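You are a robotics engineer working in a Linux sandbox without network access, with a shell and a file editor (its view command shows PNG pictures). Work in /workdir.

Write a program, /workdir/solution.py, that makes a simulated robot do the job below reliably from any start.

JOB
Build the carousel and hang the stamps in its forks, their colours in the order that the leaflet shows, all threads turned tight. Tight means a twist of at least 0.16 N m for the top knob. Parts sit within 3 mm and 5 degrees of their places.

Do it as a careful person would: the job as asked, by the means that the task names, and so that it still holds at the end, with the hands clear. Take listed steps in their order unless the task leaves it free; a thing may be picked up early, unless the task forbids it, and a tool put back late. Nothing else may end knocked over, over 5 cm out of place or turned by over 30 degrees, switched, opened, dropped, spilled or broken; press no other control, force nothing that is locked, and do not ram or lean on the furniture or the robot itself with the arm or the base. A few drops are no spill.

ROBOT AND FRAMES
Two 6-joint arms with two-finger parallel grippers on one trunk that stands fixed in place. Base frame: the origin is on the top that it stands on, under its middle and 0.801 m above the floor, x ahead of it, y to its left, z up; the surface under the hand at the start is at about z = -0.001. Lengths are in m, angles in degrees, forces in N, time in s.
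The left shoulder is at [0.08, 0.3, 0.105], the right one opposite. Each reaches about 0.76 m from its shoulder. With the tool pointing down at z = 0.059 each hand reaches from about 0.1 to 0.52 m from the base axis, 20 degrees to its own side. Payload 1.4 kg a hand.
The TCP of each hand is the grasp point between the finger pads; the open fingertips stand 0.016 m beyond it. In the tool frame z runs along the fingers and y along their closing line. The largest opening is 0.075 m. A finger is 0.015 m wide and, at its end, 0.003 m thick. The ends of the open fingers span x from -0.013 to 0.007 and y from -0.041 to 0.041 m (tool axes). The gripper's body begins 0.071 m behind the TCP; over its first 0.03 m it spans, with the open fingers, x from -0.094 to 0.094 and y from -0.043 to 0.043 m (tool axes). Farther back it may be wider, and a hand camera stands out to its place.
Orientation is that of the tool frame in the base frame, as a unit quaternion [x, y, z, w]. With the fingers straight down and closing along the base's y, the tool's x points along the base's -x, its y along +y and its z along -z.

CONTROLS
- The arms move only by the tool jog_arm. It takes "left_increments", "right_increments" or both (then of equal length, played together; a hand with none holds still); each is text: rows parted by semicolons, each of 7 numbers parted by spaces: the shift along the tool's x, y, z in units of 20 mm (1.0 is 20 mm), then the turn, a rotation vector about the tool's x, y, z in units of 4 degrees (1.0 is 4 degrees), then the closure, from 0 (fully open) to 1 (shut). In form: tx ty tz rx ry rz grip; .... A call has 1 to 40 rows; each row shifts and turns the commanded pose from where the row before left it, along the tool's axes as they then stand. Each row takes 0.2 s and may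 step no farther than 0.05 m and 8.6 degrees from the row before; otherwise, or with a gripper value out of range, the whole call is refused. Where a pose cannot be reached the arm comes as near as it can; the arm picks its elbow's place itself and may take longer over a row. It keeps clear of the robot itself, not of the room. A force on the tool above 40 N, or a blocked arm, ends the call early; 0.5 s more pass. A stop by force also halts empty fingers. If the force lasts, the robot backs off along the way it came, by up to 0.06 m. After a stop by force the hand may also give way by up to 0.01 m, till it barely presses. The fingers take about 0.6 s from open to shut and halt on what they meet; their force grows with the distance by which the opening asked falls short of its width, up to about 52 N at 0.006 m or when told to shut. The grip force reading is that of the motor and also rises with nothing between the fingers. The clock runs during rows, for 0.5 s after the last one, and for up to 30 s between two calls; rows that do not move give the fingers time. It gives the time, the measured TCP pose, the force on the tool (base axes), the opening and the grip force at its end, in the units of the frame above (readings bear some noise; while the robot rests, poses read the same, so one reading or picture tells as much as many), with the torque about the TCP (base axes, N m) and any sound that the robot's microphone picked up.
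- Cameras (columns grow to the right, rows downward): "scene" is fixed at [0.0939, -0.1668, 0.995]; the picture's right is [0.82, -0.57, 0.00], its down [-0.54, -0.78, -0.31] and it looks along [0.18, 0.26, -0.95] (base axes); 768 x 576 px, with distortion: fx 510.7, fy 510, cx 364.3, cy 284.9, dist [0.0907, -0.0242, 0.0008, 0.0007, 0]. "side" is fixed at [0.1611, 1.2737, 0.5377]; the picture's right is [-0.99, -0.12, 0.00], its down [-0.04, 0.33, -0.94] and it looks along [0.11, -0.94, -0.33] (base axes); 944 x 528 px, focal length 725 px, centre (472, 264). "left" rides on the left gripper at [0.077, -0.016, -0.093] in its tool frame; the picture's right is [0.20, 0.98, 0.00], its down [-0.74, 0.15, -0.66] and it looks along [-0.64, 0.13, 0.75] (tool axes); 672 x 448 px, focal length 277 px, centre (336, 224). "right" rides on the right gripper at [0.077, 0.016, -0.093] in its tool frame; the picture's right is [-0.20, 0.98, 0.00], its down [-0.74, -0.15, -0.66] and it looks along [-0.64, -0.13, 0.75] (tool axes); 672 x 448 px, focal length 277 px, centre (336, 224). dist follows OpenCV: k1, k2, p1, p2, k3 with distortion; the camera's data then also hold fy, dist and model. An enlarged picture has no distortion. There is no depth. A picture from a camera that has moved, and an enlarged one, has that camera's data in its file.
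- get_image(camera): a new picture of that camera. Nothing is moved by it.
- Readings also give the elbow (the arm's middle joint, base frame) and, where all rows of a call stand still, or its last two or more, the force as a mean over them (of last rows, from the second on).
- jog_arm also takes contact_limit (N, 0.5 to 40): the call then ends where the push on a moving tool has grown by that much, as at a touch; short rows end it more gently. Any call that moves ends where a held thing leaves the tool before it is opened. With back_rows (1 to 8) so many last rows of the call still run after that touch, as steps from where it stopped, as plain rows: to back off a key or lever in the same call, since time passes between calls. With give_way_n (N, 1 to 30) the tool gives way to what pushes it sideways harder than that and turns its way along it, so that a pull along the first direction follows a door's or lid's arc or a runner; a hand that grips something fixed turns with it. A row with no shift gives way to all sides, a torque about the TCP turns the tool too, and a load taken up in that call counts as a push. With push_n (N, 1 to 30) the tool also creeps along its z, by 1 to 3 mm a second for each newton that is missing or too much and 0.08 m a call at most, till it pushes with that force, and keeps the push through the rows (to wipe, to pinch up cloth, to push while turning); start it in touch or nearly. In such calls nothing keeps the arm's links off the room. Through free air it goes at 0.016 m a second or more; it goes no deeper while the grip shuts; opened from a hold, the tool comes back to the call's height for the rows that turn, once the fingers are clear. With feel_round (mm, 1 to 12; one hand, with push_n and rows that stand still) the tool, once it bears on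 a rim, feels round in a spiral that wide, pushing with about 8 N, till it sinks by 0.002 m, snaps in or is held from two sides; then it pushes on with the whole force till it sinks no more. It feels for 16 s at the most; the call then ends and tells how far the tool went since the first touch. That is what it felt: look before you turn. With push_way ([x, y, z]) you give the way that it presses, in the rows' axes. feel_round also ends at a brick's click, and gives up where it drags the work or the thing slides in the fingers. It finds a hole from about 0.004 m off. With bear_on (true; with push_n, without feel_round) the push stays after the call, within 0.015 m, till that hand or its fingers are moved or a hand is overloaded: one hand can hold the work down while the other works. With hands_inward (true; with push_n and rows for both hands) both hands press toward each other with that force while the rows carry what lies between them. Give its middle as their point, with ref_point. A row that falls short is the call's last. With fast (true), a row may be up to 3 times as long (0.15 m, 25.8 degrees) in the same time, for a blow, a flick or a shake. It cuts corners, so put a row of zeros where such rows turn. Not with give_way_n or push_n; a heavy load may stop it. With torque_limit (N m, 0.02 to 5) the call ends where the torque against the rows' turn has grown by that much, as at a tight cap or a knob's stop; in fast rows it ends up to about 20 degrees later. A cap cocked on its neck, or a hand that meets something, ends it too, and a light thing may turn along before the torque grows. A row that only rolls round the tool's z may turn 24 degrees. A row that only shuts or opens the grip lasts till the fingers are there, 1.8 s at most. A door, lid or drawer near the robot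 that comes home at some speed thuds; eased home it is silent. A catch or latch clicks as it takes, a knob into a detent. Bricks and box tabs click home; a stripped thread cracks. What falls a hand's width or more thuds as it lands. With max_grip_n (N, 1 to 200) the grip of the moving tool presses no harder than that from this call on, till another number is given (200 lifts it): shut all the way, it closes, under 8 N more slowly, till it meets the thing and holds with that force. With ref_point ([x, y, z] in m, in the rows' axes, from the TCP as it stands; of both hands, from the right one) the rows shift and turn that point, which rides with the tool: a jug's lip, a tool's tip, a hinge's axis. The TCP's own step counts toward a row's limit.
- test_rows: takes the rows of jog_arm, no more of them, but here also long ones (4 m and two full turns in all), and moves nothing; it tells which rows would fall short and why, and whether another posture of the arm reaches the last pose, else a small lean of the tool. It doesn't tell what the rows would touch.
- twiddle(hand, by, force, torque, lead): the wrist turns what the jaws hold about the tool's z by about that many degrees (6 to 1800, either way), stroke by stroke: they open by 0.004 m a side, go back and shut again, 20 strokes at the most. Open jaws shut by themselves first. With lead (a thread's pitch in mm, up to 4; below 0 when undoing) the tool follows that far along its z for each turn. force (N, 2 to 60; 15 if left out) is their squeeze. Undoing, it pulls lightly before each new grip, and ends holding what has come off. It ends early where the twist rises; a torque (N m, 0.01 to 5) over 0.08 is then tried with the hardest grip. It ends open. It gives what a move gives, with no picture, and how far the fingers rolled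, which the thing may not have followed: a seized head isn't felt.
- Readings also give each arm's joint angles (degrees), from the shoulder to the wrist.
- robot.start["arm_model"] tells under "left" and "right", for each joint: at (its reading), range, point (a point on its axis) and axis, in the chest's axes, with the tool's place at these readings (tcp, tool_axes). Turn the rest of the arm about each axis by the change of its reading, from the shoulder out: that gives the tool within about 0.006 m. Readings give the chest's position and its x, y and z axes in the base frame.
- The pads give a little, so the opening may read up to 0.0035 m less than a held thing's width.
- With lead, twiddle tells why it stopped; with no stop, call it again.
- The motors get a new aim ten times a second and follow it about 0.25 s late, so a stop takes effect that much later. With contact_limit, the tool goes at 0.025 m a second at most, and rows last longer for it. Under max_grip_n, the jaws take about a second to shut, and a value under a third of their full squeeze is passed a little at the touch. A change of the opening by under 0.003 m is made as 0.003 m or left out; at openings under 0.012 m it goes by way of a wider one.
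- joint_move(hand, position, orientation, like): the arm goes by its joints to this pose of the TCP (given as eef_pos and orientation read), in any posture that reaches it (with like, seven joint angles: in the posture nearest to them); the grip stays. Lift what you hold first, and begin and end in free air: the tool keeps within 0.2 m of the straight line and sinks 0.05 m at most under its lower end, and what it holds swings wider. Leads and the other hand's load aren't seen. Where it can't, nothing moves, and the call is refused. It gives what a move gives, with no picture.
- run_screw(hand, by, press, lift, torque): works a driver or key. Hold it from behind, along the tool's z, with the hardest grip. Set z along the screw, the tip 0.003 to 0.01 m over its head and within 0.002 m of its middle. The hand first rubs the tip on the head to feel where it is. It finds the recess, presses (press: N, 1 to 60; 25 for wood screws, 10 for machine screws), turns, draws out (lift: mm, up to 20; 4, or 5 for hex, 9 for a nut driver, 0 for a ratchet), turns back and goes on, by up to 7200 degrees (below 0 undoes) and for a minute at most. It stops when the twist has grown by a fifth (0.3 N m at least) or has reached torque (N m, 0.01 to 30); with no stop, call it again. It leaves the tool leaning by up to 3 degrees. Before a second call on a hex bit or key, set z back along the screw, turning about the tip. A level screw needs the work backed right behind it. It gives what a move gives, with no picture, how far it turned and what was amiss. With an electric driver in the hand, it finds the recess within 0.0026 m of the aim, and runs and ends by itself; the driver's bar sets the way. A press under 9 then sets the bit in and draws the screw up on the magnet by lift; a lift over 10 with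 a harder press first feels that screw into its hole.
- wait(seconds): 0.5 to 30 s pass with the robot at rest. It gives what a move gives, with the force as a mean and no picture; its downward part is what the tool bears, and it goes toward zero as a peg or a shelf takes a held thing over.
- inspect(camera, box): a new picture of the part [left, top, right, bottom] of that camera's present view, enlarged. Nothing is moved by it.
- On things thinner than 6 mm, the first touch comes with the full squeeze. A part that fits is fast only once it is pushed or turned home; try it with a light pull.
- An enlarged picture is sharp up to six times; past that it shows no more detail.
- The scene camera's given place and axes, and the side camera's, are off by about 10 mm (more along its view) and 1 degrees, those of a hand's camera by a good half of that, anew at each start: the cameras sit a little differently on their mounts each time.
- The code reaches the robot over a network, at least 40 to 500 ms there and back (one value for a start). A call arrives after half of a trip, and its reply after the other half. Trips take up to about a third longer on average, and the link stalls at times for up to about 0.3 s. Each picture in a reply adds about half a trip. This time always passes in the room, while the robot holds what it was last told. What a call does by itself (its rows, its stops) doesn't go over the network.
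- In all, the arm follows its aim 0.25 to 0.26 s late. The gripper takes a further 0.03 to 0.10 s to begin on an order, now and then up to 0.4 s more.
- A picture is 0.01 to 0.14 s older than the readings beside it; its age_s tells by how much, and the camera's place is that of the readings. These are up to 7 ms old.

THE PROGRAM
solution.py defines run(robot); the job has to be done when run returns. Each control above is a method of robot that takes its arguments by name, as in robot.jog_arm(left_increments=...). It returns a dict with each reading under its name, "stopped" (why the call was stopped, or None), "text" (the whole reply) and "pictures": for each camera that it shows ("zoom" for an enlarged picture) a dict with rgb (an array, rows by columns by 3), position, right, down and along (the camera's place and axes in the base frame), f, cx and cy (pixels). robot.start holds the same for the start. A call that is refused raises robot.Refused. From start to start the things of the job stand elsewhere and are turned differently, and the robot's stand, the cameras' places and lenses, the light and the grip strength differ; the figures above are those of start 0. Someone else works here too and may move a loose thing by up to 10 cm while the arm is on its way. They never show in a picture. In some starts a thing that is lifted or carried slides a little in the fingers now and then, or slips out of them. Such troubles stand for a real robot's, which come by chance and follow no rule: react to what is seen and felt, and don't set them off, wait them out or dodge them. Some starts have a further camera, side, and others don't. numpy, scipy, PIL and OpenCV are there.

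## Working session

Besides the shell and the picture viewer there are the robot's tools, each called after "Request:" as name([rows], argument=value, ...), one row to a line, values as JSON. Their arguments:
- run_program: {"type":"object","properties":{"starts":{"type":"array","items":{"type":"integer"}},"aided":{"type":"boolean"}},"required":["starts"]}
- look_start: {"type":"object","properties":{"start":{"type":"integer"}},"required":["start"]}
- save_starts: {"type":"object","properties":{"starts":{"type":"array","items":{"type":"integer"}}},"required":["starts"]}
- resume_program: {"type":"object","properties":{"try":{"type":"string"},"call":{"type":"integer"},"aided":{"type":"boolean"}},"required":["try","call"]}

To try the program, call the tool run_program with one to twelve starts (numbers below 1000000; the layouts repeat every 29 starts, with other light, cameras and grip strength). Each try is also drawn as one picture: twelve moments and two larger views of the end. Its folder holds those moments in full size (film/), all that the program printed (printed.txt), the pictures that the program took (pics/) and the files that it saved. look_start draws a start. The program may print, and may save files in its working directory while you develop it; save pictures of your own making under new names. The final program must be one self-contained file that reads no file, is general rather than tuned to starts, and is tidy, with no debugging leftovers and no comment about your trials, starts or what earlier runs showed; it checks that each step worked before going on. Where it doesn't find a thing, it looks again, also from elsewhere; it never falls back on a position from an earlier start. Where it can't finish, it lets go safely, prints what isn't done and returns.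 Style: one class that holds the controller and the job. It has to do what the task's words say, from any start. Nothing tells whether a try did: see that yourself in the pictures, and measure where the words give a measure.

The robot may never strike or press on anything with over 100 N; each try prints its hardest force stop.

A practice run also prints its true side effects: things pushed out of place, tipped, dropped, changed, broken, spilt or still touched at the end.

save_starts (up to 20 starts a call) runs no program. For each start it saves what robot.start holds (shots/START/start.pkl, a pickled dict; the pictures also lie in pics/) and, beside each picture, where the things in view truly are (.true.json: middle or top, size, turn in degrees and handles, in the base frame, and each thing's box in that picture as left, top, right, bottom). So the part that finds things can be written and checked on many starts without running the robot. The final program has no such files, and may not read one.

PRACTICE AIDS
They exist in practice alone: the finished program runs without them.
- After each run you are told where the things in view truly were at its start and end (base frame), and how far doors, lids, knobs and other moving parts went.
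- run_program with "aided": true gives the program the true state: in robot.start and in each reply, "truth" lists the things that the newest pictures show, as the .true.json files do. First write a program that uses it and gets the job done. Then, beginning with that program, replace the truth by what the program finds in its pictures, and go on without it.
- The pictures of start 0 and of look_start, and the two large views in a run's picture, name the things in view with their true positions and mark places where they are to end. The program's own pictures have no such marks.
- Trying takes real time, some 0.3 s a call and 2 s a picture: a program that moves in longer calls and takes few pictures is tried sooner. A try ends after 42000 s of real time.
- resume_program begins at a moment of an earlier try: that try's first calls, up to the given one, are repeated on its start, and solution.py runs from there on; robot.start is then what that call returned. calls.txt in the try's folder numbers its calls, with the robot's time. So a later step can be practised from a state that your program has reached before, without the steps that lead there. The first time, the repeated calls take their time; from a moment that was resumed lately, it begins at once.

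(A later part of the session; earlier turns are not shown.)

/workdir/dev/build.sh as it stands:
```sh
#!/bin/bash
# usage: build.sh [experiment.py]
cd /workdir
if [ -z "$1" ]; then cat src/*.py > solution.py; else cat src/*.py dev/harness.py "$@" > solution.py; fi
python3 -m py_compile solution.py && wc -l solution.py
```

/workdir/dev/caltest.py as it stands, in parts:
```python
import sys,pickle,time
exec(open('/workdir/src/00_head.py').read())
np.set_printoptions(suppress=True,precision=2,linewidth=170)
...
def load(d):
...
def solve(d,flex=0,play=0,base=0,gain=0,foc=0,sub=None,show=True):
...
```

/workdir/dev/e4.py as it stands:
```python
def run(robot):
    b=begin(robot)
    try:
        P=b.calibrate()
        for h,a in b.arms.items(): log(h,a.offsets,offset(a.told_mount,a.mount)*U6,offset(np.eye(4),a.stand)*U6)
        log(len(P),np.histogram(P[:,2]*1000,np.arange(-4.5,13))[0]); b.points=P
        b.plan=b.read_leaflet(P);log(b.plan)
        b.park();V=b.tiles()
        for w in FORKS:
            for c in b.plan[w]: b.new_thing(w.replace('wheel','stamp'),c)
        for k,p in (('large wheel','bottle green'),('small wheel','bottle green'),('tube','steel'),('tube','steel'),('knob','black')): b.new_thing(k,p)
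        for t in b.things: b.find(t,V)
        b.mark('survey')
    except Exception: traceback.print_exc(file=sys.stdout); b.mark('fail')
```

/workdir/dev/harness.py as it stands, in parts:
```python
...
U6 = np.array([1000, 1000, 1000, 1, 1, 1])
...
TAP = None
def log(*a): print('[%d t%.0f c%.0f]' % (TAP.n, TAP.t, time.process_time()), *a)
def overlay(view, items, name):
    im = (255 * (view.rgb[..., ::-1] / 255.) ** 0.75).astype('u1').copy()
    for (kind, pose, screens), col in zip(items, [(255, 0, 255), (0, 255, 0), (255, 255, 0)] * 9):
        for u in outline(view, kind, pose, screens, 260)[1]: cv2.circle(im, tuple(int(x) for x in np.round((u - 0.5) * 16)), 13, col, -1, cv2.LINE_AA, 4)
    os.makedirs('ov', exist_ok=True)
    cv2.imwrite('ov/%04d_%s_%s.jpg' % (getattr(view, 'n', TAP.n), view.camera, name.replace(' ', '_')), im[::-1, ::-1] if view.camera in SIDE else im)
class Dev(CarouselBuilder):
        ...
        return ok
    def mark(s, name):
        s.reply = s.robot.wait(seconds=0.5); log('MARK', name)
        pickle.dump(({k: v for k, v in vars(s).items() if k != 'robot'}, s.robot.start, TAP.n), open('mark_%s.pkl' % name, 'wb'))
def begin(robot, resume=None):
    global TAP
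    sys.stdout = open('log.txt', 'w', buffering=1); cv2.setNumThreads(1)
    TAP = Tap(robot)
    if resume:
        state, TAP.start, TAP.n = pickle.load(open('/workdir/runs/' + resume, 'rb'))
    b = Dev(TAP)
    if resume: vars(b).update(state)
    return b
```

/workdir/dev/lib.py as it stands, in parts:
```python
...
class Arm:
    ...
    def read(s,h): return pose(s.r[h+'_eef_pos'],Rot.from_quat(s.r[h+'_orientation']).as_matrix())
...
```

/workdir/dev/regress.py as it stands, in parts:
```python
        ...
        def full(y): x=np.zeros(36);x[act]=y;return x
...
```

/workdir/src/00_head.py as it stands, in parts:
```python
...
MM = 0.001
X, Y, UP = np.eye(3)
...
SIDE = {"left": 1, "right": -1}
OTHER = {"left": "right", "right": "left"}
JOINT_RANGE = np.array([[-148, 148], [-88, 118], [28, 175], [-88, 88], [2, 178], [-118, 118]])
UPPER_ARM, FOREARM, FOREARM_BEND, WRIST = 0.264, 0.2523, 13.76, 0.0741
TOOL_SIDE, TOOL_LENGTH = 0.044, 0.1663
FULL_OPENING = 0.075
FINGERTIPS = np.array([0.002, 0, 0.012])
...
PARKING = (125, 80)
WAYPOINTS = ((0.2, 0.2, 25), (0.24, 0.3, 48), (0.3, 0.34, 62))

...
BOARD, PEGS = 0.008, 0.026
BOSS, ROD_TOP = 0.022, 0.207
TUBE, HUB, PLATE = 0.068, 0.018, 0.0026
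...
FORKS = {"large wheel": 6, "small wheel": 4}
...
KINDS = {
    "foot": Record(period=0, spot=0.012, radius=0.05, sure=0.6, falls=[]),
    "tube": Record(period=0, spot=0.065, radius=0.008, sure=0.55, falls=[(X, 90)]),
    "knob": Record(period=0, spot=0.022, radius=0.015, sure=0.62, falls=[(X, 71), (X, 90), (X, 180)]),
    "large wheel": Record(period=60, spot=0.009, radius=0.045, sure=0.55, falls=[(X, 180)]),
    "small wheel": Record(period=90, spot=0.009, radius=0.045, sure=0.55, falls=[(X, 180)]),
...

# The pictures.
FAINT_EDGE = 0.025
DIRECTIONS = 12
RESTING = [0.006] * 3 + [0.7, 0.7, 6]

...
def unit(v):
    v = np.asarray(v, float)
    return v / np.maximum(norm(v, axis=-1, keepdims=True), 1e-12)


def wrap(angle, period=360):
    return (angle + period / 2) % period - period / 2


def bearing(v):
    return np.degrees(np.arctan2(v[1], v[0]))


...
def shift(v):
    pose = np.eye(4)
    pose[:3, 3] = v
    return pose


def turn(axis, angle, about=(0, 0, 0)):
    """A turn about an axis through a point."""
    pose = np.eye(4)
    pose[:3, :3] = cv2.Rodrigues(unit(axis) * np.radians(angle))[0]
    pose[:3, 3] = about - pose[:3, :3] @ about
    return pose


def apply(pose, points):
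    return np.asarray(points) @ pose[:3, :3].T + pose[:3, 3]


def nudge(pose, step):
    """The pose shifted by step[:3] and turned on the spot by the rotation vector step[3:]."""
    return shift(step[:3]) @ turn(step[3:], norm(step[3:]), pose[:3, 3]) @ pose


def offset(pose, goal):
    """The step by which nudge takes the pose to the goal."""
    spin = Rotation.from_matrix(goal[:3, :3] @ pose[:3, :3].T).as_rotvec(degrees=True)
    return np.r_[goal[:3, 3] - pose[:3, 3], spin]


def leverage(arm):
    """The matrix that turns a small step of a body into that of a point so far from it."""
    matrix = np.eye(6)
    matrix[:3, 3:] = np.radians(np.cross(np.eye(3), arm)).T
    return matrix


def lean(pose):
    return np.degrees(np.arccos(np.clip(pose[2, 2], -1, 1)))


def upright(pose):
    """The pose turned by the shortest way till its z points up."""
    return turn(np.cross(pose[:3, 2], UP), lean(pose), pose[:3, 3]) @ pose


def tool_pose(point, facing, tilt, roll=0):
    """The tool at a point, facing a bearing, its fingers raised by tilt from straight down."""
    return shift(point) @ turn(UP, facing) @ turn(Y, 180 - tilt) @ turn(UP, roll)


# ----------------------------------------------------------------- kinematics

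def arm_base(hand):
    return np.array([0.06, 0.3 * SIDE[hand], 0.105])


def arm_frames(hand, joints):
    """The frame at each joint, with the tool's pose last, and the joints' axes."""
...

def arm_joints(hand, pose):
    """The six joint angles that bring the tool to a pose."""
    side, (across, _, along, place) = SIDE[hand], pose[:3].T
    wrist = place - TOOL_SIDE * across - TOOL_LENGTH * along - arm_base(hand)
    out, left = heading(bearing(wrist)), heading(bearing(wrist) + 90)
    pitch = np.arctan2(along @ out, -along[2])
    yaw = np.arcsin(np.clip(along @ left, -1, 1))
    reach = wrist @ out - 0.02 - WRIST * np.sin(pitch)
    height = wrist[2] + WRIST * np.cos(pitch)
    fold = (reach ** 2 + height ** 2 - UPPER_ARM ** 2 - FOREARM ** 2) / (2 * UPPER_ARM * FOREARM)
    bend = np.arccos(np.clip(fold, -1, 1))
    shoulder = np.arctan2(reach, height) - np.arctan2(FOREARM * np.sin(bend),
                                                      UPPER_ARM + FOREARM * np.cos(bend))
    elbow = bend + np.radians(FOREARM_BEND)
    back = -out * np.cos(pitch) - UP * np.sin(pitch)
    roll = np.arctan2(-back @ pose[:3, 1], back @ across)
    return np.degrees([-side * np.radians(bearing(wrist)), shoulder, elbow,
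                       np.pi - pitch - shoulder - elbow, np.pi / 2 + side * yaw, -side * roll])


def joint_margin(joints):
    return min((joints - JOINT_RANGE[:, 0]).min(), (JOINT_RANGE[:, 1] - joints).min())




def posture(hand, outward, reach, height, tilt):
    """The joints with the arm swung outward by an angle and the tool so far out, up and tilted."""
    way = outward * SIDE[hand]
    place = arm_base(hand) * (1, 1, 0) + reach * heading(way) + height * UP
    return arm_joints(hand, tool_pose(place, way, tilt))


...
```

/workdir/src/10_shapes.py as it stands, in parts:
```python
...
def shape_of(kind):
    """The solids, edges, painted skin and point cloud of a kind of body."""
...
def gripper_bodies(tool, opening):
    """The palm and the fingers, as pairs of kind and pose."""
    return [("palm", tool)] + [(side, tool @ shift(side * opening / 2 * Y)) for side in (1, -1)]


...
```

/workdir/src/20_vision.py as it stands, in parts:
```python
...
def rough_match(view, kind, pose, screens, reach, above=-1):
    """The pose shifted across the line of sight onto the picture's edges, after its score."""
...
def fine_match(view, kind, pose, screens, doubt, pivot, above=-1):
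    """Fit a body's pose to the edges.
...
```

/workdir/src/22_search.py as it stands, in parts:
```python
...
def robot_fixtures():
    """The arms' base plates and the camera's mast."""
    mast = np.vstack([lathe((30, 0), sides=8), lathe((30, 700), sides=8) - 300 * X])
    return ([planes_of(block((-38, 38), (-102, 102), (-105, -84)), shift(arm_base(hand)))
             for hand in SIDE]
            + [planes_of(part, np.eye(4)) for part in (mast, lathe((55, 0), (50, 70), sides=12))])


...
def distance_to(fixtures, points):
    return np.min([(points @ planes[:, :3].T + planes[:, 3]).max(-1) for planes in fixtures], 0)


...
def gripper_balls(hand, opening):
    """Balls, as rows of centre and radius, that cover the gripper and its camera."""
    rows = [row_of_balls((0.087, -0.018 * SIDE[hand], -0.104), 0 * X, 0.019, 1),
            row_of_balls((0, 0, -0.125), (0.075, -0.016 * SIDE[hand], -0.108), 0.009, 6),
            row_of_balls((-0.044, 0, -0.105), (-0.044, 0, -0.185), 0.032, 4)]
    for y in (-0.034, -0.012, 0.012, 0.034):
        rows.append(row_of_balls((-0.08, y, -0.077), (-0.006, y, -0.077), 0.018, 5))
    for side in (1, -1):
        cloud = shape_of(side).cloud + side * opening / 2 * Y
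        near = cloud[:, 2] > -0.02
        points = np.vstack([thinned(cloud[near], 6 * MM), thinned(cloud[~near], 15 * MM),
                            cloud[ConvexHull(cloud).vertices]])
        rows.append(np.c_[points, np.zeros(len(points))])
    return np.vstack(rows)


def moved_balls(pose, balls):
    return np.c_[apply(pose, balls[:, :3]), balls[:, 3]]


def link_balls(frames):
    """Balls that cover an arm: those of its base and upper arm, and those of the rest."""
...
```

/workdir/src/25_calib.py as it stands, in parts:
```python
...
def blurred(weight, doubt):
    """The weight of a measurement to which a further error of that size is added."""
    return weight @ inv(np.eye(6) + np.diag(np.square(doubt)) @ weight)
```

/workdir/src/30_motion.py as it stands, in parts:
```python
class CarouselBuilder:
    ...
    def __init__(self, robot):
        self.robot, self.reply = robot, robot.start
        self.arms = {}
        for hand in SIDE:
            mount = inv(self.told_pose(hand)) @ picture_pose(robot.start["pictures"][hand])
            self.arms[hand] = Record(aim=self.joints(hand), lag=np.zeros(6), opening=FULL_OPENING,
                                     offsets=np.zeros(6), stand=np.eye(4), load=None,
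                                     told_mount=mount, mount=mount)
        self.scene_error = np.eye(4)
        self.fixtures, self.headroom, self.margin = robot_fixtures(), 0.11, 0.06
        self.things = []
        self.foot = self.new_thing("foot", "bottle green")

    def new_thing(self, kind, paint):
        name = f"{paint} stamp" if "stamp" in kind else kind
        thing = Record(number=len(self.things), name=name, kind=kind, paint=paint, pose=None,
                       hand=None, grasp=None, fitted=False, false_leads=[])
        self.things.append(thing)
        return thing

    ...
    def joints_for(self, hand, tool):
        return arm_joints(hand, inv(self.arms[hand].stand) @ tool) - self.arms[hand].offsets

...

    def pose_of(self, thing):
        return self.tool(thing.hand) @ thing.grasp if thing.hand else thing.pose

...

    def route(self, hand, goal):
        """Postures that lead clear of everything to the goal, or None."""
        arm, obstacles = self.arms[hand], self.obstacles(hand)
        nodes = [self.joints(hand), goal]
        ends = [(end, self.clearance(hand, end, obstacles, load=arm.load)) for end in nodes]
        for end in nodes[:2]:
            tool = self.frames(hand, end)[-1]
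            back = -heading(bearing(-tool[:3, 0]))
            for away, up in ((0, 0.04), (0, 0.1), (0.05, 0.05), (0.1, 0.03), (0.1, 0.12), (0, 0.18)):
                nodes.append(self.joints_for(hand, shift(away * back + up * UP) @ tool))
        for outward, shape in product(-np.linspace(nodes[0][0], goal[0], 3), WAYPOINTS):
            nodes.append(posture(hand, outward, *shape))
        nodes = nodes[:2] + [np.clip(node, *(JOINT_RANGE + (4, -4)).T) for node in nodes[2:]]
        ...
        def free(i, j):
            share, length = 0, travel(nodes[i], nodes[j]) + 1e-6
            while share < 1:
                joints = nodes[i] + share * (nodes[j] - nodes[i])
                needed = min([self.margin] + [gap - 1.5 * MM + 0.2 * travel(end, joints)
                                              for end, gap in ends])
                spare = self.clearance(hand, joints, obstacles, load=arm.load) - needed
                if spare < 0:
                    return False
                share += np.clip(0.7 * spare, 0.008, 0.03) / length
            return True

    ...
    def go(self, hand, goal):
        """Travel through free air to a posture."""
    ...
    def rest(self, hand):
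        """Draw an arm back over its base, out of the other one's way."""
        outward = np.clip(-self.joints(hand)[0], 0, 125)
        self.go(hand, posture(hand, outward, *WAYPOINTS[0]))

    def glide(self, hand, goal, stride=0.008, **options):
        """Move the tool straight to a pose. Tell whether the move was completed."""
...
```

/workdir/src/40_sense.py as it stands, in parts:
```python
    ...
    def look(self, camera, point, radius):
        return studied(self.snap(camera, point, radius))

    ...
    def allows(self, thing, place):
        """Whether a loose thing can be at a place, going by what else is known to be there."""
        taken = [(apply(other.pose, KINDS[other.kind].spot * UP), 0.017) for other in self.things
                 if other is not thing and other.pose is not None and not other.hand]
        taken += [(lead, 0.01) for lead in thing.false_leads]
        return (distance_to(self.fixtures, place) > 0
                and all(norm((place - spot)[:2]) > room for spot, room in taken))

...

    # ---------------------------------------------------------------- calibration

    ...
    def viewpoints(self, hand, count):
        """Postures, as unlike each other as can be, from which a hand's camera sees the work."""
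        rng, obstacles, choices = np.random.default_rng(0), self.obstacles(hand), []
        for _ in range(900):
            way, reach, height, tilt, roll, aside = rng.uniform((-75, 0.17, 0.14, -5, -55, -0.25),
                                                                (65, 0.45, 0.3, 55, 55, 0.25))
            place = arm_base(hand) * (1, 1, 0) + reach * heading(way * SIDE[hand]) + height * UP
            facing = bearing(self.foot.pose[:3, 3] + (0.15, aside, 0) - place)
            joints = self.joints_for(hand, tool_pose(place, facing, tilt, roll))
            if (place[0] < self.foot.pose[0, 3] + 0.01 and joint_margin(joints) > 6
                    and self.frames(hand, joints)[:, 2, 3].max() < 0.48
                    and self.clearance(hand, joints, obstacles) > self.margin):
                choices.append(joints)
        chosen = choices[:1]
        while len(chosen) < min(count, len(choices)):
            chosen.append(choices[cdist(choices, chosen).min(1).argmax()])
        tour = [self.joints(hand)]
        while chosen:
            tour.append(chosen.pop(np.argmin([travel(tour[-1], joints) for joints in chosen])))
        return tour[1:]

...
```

```bash
cd /workdir && python3 - <<'EOF'
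import re
def sub(path, old, new, count=1):
    s=open(path).read(); assert s.count(old)>=1,(path,old); open(path,'w').write(s.replace(old,new) if count==0 else s.replace(old,new,count))
def between(path, a, b, new):
    s=open(path).read(); i=s.index(a); j=s.index(b,i) if b else len(s); open(path,'w').write(s[:i]+new+s[j:])
open('dev/ed.py','w').write('''def sub(path, old, new, count=1):
    s=open(path).read(); assert s.count(old)>=1,(path,old); open(path,'w').write(s.replace(old,new) if count==0 else s.replace(old,new,count))
def between(path, a, b, new):
    s=open(path).read(); i=s.index(a); j=s.index(b,i) if b else len(s); open(path,'w').write(s[:i]+new+s[j:])
H,S,V,F,C,M,N,P,J=['/workdir/src/'+x+'.py' for x in ('00_head','10_shapes','20_vision','22_search','25_calib','30_motion','40_sense','50_handle','60_job')]
''')
H='src/00_head.py'
between(H,'def arm_joints','def posture','''def arm_joints(hand, pose):
    """The six joint angles that bring the tool to a pose, or to each of an array of poses."""
    side = SIDE[hand]
    wrist = (shift(-arm_base(hand)) @ pose @ (-TOOL_SIDE, 0, -TOOL_LENGTH, 1)).T
    swing = np.arctan2(wrist[1], wrist[0])
    x, y, up = np.swapaxes(pose.T[:3, :3], 0, 1)
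    out, left = x * np.cos(swing) + y * np.sin(swing), y * np.cos(swing) - x * np.sin(swing)
    pitch, yaw = np.arctan2(out[2], -up[2]), np.arcsin(np.clip(left[2], -1, 1))
    reach = np.hypot(wrist[0], wrist[1]) - 0.02 - WRIST * np.sin(pitch)
    height = wrist[2] + WRIST * np.cos(pitch)
    fold = (reach ** 2 + height ** 2 - UPPER_ARM ** 2 - FOREARM ** 2) / (2 * UPPER_ARM * FOREARM)
    bend = np.arccos(np.clip(fold, -1, 1))
    shoulder = np.arctan2(reach, height) - np.arctan2(FOREARM * np.sin(bend),
                                                      UPPER_ARM + FOREARM * np.cos(bend))
    elbow = bend + np.radians(FOREARM_BEND)
    back = -out * np.cos(pitch) - up * np.sin(pitch)
    return np.degrees([-side * swing, shoulder, elbow, np.pi - pitch - shoulder - elbow,
                       np.pi / 2 + side * yaw, side * np.arctan2(back[1], back[0])]).T


def joint_margin(joints):
    return np.minimum(joints - JOINT_RANGE[:, 0], JOINT_RANGE[:, 1] - joints).min(-1)


def strain(joints):
    """How awkward a posture is; without bound where it is out of the joints' range."""
    margin = joint_margin(joints)
    twist = ((joints[..., 4] - 90) / 60) ** 2 + (joints[..., 5] / 100) ** 2
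    return np.where(margin > 2, twist + (np.maximum(14 - margin, 0) / 6) ** 2, np.inf)


''')
sub(H,'''WAYPOINTS = (''','''MARGIN, FINGER_LEEWAY = 0.015, 0.004
WAYPOINTS = (''')
sub(H,'''# The pictures.''','''# How each kind is held: the height on it and its width there, the place of that point in the
# tool's frame, and the tool's tilts, the best first.
GRIPS = {
    "tube": Record(height=0.057, width=0.018, point=(0, 0, 0.004), tilts=(57, 50, 42)),
    "knob": Record(height=0.023, width=0.0296, point=(-0.001, 0, 0.004), tilts=(40, 32)),
    "large wheel": Record(height=0.0145, width=0.024, point=(0.001, 0, 0.007), tilts=(42, 35, 28)),
    "small wheel": Record(height=0.0145, width=0.024, point=(0.001, 0, 0.007), tilts=(35, 42, 28)),
    "large stamp": Record(height=0.0595, width=0.024, point=(0, 0, 0.008), tilts=(28, 38, 16, 48)),
    "small stamp": Record(height=0.0595, width=0.024, point=(0, 0, 0.008), tilts=(38, 28, 48, 16)),
}

# The pictures.''')
F='src/22_search.py'
sub(F,'rows.append(np.c_[points, np.zeros(len(points))])','rows.append(np.c_[points, np.full(len(points), -FINGER_LEEWAY)])')
M='src/30_motion.py'
sub(M,'self.fixtures, self.headroom, self.margin = robot_fixtures(), 0.11, 0.06','self.fixtures, self.floor, self.caution = robot_fixtures(), 0.09, 0.045')
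sub(M,'stand=np.eye(4), load=None,\n                                     told_mount','stand=np.eye(4), told_mount')
sub(M,'hand=None, grasp=None, fitted=False, false_leads=[])','holder=None, false_leads=[])')
between(M,'    def pose_of','    def route','''    def load(self, hand):
        return next((thing for thing in self.things if thing.holder == hand), None)

    # ----------------------------------------------------------- the things' state

    def frame_of(self, holder):
        """The pose of what holds a thing: a hand, another thing or, with None, the work top."""
        if holder is None:
            return np.eye(4)
        return self.tool(holder) if isinstance(holder, str) else self.pose_of(holder)

    def pose_of(self, thing):
        return self.frame_of(thing.holder) @ thing.pose

    def put(self, thing, holder, pose):
        """Note where a thing is and what holds it."""
        thing.holder, thing.pose = holder, inv(self.frame_of(holder)) @ pose

    def known(self):
        return [thing for thing in self.things if thing.pose is not None]

    def is_fitted(self, thing):
        return thing is self.foot or isinstance(thing.holder, Record)

    # ------------------------------------------------------------------ clearance

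    def obstacles(self, hand, without=None, working=False):
        """What a hand has to keep clear of.

        At work the other arm makes way, and the fingers may go down to the top.
        """
        clouds = [apply(self.pose_of(thing), shape_of(thing.kind).cloud) for thing in self.known()
                  if thing.holder != hand and thing is not without]
        frames = self.frames(OTHER[hand], self.joints(OTHER[hand]))
        near, far = link_balls(frames)
        gripper = moved_balls(frames[-1], gripper_balls(OTHER[hand], self.arms[OTHER[hand]].opening))
        balls = np.vstack([near, far, gripper[gripper[:, 3] > 0], gripper[gripper[:, 3] < 0][::12]])
        return Record(tree=cKDTree(np.vstack(clouds + [-UP])), balls=near[:3] if working else balls,
                      floors=(BOARD, -1) if working else (self.floor, self.floor))

    def clearance(self, hand, joints, obstacles, opening=None, load=None):
        """The least gap between an arm in a posture, with its load, and anything else."""
        frames = self.frames(hand, joints)
        if opening is None:
            opening = GRIPS[load.kind].width if load else self.arms[hand].opening
        balls = gripper_balls(hand, opening)
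        if load:
            points = apply(load.pose, shape_of(load.kind).cloud[::7])
            balls = np.vstack([balls, np.c_[points, np.zeros(len(points))]])
        near, far = link_balls(frames)
        balls = np.vstack([far, moved_balls(frames[-1], balls)])
        centres, radii = balls[:, :3], balls[:, 3]
        own = (cdist(centres, near[:, :3]) - near[:, 3]).min(1) - 0.005
        own[:len(far)] = 1
        others = np.min([obstacles.tree.query(centres, eps=0.1, distance_upper_bound=0.06 + self.caution)[0],
                         (cdist(centres, obstacles.balls[:, :3]) - obstacles.balls[:, 3]).min(1) - 0.01,
                         distance_to(self.fixtures, centres)], 0)
        height = centres[:, 2] - np.where(radii > 0, *obstacles.floors)
        return (np.min([own, others - self.caution, height], 0) - radii).min()

''')
sub(M,'arm, obstacles = self.arms[hand], self.obstacles(hand)\n        nodes','load, obstacles = self.load(hand), self.obstacles(hand)\n        nodes')
sub(M,'load=arm.load','load=load',0)
sub(M,'[self.margin]','[MARGIN]')
N='src/40_sense.py'
sub(N,'> self.margin','> MARGIN')
sub(N,'''(apply(other.pose, KINDS[other.kind].spot * UP), 0.017) for other in self.things
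                 if other is not thing and other.pose is not None and not other.hand]''','''(apply(other.pose, KINDS[other.kind].spot * UP), 0.017) for other in self.known()
                 if other is not thing and other.holder is None]''')
sub(N,'''    # ---------------------------------------------------------------- calibration''','''    # ------------------------------------------------------------------ measuring

    def screens(self, view, thing):
        """The bodies that may hide a part of a thing in a view."""
        def cone(kind, pose):
            way = apply(pose, shape_of(kind).middle) - view.eye
            return unit(way), np.arcsin(min(shape_of(kind).size / norm(way), 1))

        bodies = [(other.kind, self.pose_of(other)) for other in self.known() if other is not thing]
        for hand in SIDE:
            bodies += gripper_bodies(self.tool(hand), self.width(hand))
        axis, spread = cone(thing.kind, self.pose_of(thing))
        return [body for body in bodies
                if cone(*body)[0] @ axis > np.cos(cone(*body)[1] + spread)]

    def match(self, view, thing):
        """The best match of a thing in a view, near where it is believed to be."""
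        pose, screens = self.pose_of(thing), self.screens(view, thing)
        pivot = UP * np.clip(apply(inv(pose), view.aim)[2], 0, 2 * shape_of(thing.kind).middle[2])
        centre, axis, angles, doubt = apply(pose, pivot), UP, [0], [0.004] * 3 + [1, 1, 5]
        if isinstance(thing.holder, str):
            axis, angles, doubt = self.tool(thing.holder)[:3, 1], [0, -6, 6, -13, 13], [0.003] * 3 + [4] * 3
        elif thing.kind in FORKS:
            angles = wrap(np.arange(0, KINDS[thing.kind].period, 3), KINDS[thing.kind].period)
        elif KINDS[thing.kind].period or lean(pose) > 30:
            angles = [0, -8, 8]
        guesses = [rough_match(view, thing.kind, shift(depth * unit(centre - view.eye))
                               @ turn(axis, angle, centre) @ pose, screens, 0.011)
                   for depth in (0, -0.006, 0.006) for angle in angles]
        guesses = [pose] + [guess for _, guess in sorted(guesses, key=lambda pair: -pair[0])[:3]]
        best = max((fine_match(view, thing.kind, guess, screens, doubt, pivot) for guess in guesses),
                   key=lambda match: match.score)
        best.view, best.thing, best.centre = view, thing, centre
        best.step = offset(pose @ shift(pivot), best.pose @ shift(pivot))
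        return best

    def measure(self, cameras, things, point, radius):
        """Set the things' poses right by new pictures, and return the things that were seen.

        The first camera counts as true, the others only for how the things lie to each other.
        The carousel moves as one body, but for the turn of its wheels.
        """
        views = [self.look(camera, point, radius) for camera in cameras]
        matches = [(k, self.match(view, thing)) for k, view in enumerate(views) for thing in things]
        matches = [(k, match) for k, match in matches if match.score > SEEN]
        doubt = np.r_[[0.004] * 3 + [0.4, 0.4, 0.001], [0.004] * 3 + [5] * 3,
                      [1e-6] * 3 + [1e-4] * 3, ([0.003] * 3 + [0.4] * 3) * (len(views) - 1)]
        weight, wish = np.diag(doubt ** -2.0), np.zeros(len(doubt))
        for k, match in matches:
            fitted, chosen = self.is_fitted(match.thing), np.zeros(len(doubt) // 6)
            chosen[[0 if fitted else 1, 2 + k]] = 1
            slopes = np.kron(chosen, leverage(match.centre - point))
            trust = blurred(match.weight, PLAY_ON_ROD if match.thing.holder is self.foot else MATCH_DOUBT)
            weight, wish = weight + slopes.T @ trust @ slopes, wish + slopes.T @ trust @ match.step
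        moves = [nudge(shift(point), step) @ shift(-point)
                 for step in np.linalg.solve(weight, wish).reshape(-1, 6)]
        self.foot.pose = moves[0] @ self.foot.pose
        seen = []
        for _, match in matches:
            thing = match.thing
            if thing not in seen:
                seen.append(thing)
                if not self.is_fitted(thing):
                    self.put(thing, thing.holder, moves[1] @ self.pose_of(thing))
                elif thing.kind in FORKS:
                    thing.pose = thing.pose @ turn(UP, match.step[5])
        return seen

    # ---------------------------------------------------------------- calibration''')
sub(H,'RESTING = ','''SEEN = 0.42
MATCH_DOUBT = [0.0001] * 3 + [0.1] * 3
PLAY_ON_ROD = [0.0002] * 3 + [1, 1, 100]
RESTING = ''')
open('src/50_handle.py','w').write('''
    # ------------------------------------------------------------------- planning

    def grasps(self, thing):
        """The ways to hold a loose thing, each as its cost and the thing's pose in the tool."""
        grip, pose = GRIPS[thing.kind], thing.pose
        point = apply(pose, grip.height * UP)
        tools = [(0.7 * rank, tool_pose(point, facing, tilt) @ inv(shift(grip.point)))
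                 for facing in range(0, 360, 10) for rank, tilt in enumerate(grip.tilts)]
        return [(cost, inv(tool) @ pose) for cost, tool in tools]

    def plan(self, thing, goals):
        """The best hand, grasp and goal for bringing a thing to one of the goals, or None."""
        held, width = isinstance(thing.holder, str), GRIPS[thing.kind].width
        grasp_costs, grasps = map(np.array, zip(*([(0, thing.pose)] if held else self.grasps(thing))))
        taking = np.array([picking_path(self.pose_of(thing) @ inv(grasp)) for grasp in grasps])
        seats = np.array([goal.pose for goal in goals]) @ inv(grasps)[:, None]
        entries = np.array([shift(goal.entry) for goal in goals]) @ seats
        placing = np.stack([seats, entries, withdrawn(seats, *goals[0].exit)], 2)
        best = Record(cost=np.inf)
        for hand in [thing.holder] if held else SIDE:
            obstacles = self.obstacles(hand, thing, working=True)

            @lru_cache(maxsize=None)
            def crowding(joints, opening):
                gap = self.clearance(hand, np.array(joints), obstacles, opening)
                return (max(0.018 - gap, 0) / 0.006) ** 2 if gap > 0.0055 else np.inf

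            take, place = self.joints_for(hand, taking), self.joints_for(hand, placing)
            costs = (strain(place).max(-1) + [goal.cost for goal in goals]
                     + (0 if held else (grasp_costs + strain(take).max(-1))[:, None]))
            for i, j in zip(*np.unravel_index(np.argsort(costs, axis=None), costs.shape)):
                cost = costs[i, j]
                if cost >= best.cost:
                    break
                checks = [(joints, width + SPREAD) for joints in take[i] if not held]
                for joints, opening in checks + [(joints, width + RELEASE) for joints in place[i, j]]:
                    if cost < best.cost:
                        cost += crowding(tuple(joints.round(1)), opening)
                if cost < best.cost:
                    best = Record(cost=cost, hand=hand, grasp=grasps[i], goal=goals[j], thing=thing)
        return best if best.cost < np.inf else None

    # -------------------------------------------------------------------- picking

    def see(self, hand, thing):
        """Measure a thing with a hand's camera. Tell whether it was there."""
        shape = shape_of(thing.kind)
        point = apply(self.pose_of(thing), shape.middle)
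        return bool(self.measure([hand], [thing], point, min(shape.size + 0.015, 0.07)))

    def holds(self, hand, thing):
        return -0.005 < self.width(hand) - GRIPS[thing.kind].width < 0.003

    def pick(self, hand, thing, grasp):
        """Take a loose thing and lift it."""
        grip = GRIPS[thing.kind]
        tool, spot = thing.pose @ inv(grasp), apply(thing.pose, grip.height * UP)
        self.arms[hand].opening = grip.width + SPREAD
        self.go(hand, self.joints_for(hand, picking_path(tool)[0]))
        for stage in (1, 2):
            if not self.see(hand, thing):
                raise RuntimeError(f"the {thing.name} is not where it was")
            path = picking_path(shift(apply(thing.pose, grip.height * UP) - spot) @ tool)
            if not self.steer(hand, path[stage]):
                self.glide(hand, path[0])
                raise RuntimeError(f"the hand met something on its way to the {thing.name}")
        self.set_opening(hand, 0)
        if not self.holds(hand, thing):
            self.set_opening(hand, grip.width + SPREAD)
            self.glide(hand, path[0])
            raise RuntimeError(f"the fingers missed the {thing.name}")
        self.put(thing, hand, thing.pose)
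        self.glide(hand, path[3], 0.005)
        self.check_load(hand)
        if not self.see(hand, thing):
            raise RuntimeError(f"the {thing.name} lies askew in the fingers")

    def check_load(self, hand):
        thing = self.load(hand)
        if thing and self.width(hand) < 0.004:
            thing.holder = thing.pose = None
            raise RuntimeError(f"the {thing.name} slipped out of the fingers")

    # -------------------------------------------------------------------- fitting

    def watch(self, hand, point):
        """Bring a free hand's camera to where it sees a point from nearby."""
        outward = SIDE[hand] * bearing(point - arm_base(hand))
        obstacles, distance = self.obstacles(hand), norm((point - arm_base(hand))[:2])
        for gap, aside, tilt in product((0.13, 0.17, 0.21, 0.1, 0.26), (0, 15, -15, 30), (45, 35, 25)):
            joints = posture(hand, outward + aside, max(distance - gap, 0.15), point[2] + 0.02, tilt)
            if joint_margin(joints) > 4 and self.clearance(hand, joints, obstacles) > 0.025:
                return self.go(hand, joints)

    def rod_goals(self, thing, height, yaws):
        axis = upright(self.foot.pose)[:3, 3]
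        return [Record(pose=shift(axis + (height + fall) * UP) @ turn(UP, yaw), cost=fall / 0.01,
                       entry=(ROD_TOP + 0.018 - height - fall) * UP, exit=(0.06, 0.005))
                for yaw in yaws for fall in np.arange(0.001, 0.05, 0.006) if height + fall < ROD_TOP - 0.01]

    def on_axis(self, thing, height):
        """The tool's pose that holds its load on the rod's axis at a height."""
        on_foot = upright(inv(self.foot.pose) @ self.pose_of(thing))
        on_foot[:3, 3] = height * UP
        return self.foot.pose @ on_foot @ inv(thing.pose)

    def sight_rod(self, thing):
        """Measure a held thing against the rod's top, and return its pose in the foot's frame."""
        hand = thing.holder
        near = [other for other in self.things if other.holder is self.foot and other.pose[2, 3] > 0.1]
        seen = self.measure([hand, OTHER[hand]], [thing, self.foot] + near[-1:],
                            apply(self.foot.pose, (ROD_TOP + 0.008) * UP), 0.05)
        if thing not in seen or len(seen) < 2:
            raise RuntimeError(f"the {thing.name} and the rod are not seen together")
        return inv(self.foot.pose) @ self.pose_of(thing)

    def centre_over_rod(self, thing, goal):
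        """Bring a held thing's bore right over the rod's top."""
        hand = thing.holder
        self.go(hand, self.joints_for(hand, shift(goal.entry) @ goal.pose @ inv(thing.pose)))
        self.watch(OTHER[hand], apply(self.foot.pose, ROD_TOP * UP))
        for gap in (0.009, 0.004, 0.003, 0.0025, 0.002, 0.002):
            seen = self.sight_rod(thing)
            if norm(seen[:2, 3]) < 0.6 * MM and lean(seen) < 1.2 and seen[2, 3] < ROD_TOP + 0.006:
                return
            self.steer(hand, self.on_axis(thing, ROD_TOP + gap), 0.003)

    def slide_on(self, thing, goal, height):
        """Put a held tube or wheel over the rod and let it down to its place."""
        hand = thing.holder
        self.centre_over_rod(thing, goal)
        self.glide(hand, self.on_axis(thing, ROD_TOP - 0.008), 0.002, contact_limit=8)
        seen = self.sight_rod(thing)
        if seen[2, 3] > ROD_TOP - 0.004 or norm(seen[:2, 3]) > 0.002:
            self.glide(hand, shift(0.025 * UP) @ self.tool(hand), 0.004)
            raise RuntimeError(f"the {thing.name} did not go over the rod")
        low = apply(inv(self.foot.pose), goal.pose[:3, 3])[2]
        self.glide(hand, self.on_axis(thing, low), 0.005, contact_limit=12)
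        self.let_go(hand, goal)
        thing.holder, thing.pose = self.foot, upright(inv(self.foot.pose) @ thing.pose)
        thing.pose[:3, 3] = height * UP

    def let_go(self, hand, goal):
        thing = self.load(hand)
        self.put(thing, None, self.pose_of(thing))
        self.set_opening(hand, GRIPS[thing.kind].width + RELEASE)
        self.glide(hand, withdrawn(self.tool(hand), *goal.exit), 0.007)
''')
sub(H,'''# ----------------------------------------------------------------- kinematics''','''def withdrawn(tool, back, up):
    """The tool, or each of an array of tools, moved level against the way it faces, and up."""
    moved = tool.copy()
    moved[..., :3, 3] += back * unit(np.cross(UP, tool[..., :3, 1])) + up * UP
    return moved


def picking_path(tool):
    """The poses for a grasp: hovering, just before the thing, at it and with it lifted."""
    before = tool @ shift(-0.024 * UP)
    return [shift(0.05 * UP) @ before, before, tool, shift(0.04 * UP) @ tool]


# ----------------------------------------------------------------- kinematics''')
sub(H,'FULL_OPENING = 0.075','FULL_OPENING, SPREAD, RELEASE = 0.075, 0.016, 0.009')
sub('dev/harness.py','''    def mark(s, name):''','''    def match(s, view, thing):
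        m = super().match(view, thing); s.shown.setdefault(view.n, (view, []))[1].append((thing.kind, m.pose, s.screens(view, thing)))
        log('   match', view.camera, thing.name, '%.2f' % m.score, (m.step * U6).round(1)); return m
    def measure(s, cameras, things, *a, **k):
        s.shown = {}; r = super().measure(cameras, things, *a, **k)
        for view, items in s.shown.values(): overlay(view, items, things[0].name)
        s.shown = {}; return r
    def sight_rod(s, thing):
        r = super().sight_rod(thing); log(' rod', (offset(shift(ROD_TOP * UP), r) * U6)[:3], 'lean %.1f' % lean(r), 'F', s.reply[thing.holder + '_contact_force']); return r
    def steer(s, hand, goal, *a, **k):
        n = TAP.n; r = super().steer(hand, goal, *a, **k); log('  steer', TAP.n - n, (offset(s.tool(hand), goal) * U6).round(1), 'lag', s.arms[hand].lag); return r
    def plan(s, thing, goals, *a, **k):
        p = super().plan(thing, goals, *a, **k)
        if p:
            a, b = s.pose_of(thing) @ inv(p.grasp), p.goal.pose @ inv(p.grasp)
            log('plan', thing.name, p.hand, 'cost %.1f' % p.cost, 'pick facing %.0f tilt %.0f, place facing %.0f tilt %.0f' % (bearing(a[:3, 1]) - 90, 180 - lean(a), bearing(b[:3, 1]) - 90, 180 - lean(b)), p.goal.pose[:3, 3] * 1000)
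        else: log('plan', thing.name, None)
        return p
    def set_opening(s, hand, opening, **k):
        super().set_opening(hand, opening, **k); log('  opening', opening, '->', s.width(hand), s.reply[hand + '_grasp_force'])
    def mark(s, name):''')
sub('dev/harness.py','''    if resume: vars(b).update(state)''','''    b.shown = {}
    if resume:
        if 'plan' in state: state['order'] = state.pop('plan')
        vars(b).update(state)
        if not hasattr(b.foot, 'holder'):
            for t in b.things: t.holder = None
            b.floor, b.caution = PEGS, 0''')
open('dev/e5.py','w').write('''def run(robot):
    b=begin(robot,'007_start0/mark_survey.pkl')
    try:
        T=b.things; h=BOSS
        for k,(t,d) in enumerate(((T[13],TUBE),(T[11],HUB),(T[14],TUBE),(T[12],HUB))):
            yaws=np.arange(0,360,KINDS[t.kind].period or 10)+(bearing(b.foot.pose[:3,3]-arm_base('left'))+37.5 if t.kind in FORKS else 0)
            p=b.plan(t,b.rod_goals(t,h,yaws))
            b.rest(OTHER[p.hand])
            b.pick(p.hand,t,p.grasp)
            p=b.plan(t,b.rod_goals(t,h,yaws))
            b.slide_on(t,p.goal,h); h+=d
            b.see(p.hand,t)
            b.mark('part%d'%k)
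    except Exception: traceback.print_exc(file=sys.stdout); b.mark('fail')
''')
EOF
python3 - <<'EOF'
exec(open('/workdir/dev/off.py').read())
rng=np.random.default_rng(0)
for h in SIDE:
    q=rng.uniform([-60,-20,50,-60,40,-100],[60,50,140,60,140,100],(3,4,6))
    T=np.array([[arm_frames(h,x)[0][-1] for x in r] for r in q])
    print(np.abs(arm_joints(h,T)-q).max(), np.abs(arm_joints(h,T[0,0])-q[0,0]).max())
EOF
dev/build.sh dev/e5.py
```

```text
359.99999999999994 359.99999999999994
7.105427357601002e-14 5.684341886080802e-14
1585 solution.py
```

Request:
resume_program(try="007_start0", call=114)

```text
start 0: the program ran to its end; ended at 373 s after 175 calls; force stops 0; side effects: none; picture: runs/008_start0/film.png
truly, at the start (base frame, m): carousel foot middle [0.381, 0.091, 0.102], turned 78.0 degrees; spacer tube middle [0.21, -0.082, 0.041], turned -9.0 degrees; large wheel middle [0.338, -0.091, 0.016], turned -101.0 degrees; office stamp middle [0.386, 0.31, 0.041], turned -101.0 degrees; office stamp middle [0.455, 0.359, 0.041], turned 15.0 degrees; office stamp middle [0.413, 0.451, 0.041], turned -101.0 degrees; office stamp middle [0.372, 0.477, 0.041], turned 75.0 degrees; office stamp middle [0.338, 0.337, 0.041], turned 78.0 degrees; office stamp middle [0.372, 0.239, 0.041], turned -101.0 degrees; spacer tube middle [0.229, -0.22, 0.041], turned -63.0 degrees; small wheel middle [0.337, -0.251, 0.016], turned -101.0 degrees; office stamp middle [0.404, 0.384, 0.041], turned -59.0 degrees; office stamp middle [0.333, 0.393, 0.041], turned -101.0 degrees; office stamp middle [0.435, 0.223, 0.041], turned -4.0 degrees; office stamp middle [0.443, 0.311, 0.041], turned -128.0 degrees; top knob middle [0.231, 0.126, 0.015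], turned 153.0 degrees
truly, at the end (base frame, m): carousel foot middle [0.381, 0.091, 0.102], turned 78.0 degrees; spacer tube middle [0.381, 0.09, 0.055], turned 31.0 degrees; large wheel middle [0.381, 0.09, 0.098], turned -58.0 degrees; office stamp middle [0.386, 0.31, 0.041], turned -101.0 degrees; office stamp middle [0.455, 0.359, 0.041], turned 15.0 degrees; office stamp middle [0.413, 0.451, 0.041], turned -101.0 degrees; office stamp middle [0.372, 0.477, 0.041], turned 75.0 degrees; office stamp middle [0.338, 0.337, 0.041], turned 78.0 degrees; office stamp middle [0.372, 0.239, 0.041], turned -101.0 degrees; spacer tube middle [0.381, 0.091, 0.141], turned -28.0 degrees; small wheel middle [0.346, -0.259, 0.016], turned -99.0 degrees; office stamp middle [0.404, 0.384, 0.041], turned -59.0 degrees; office stamp middle [0.333, 0.393, 0.041], turned -101.0 degrees; office stamp middle [0.435, 0.223, 0.041], turned -4.0 degrees; office stamp middle [0.443, 0.311, 0.041], turned -128.0 degrees; top knob middle [0.231, 0.126, 0.015], turned 153.0 degrees
```

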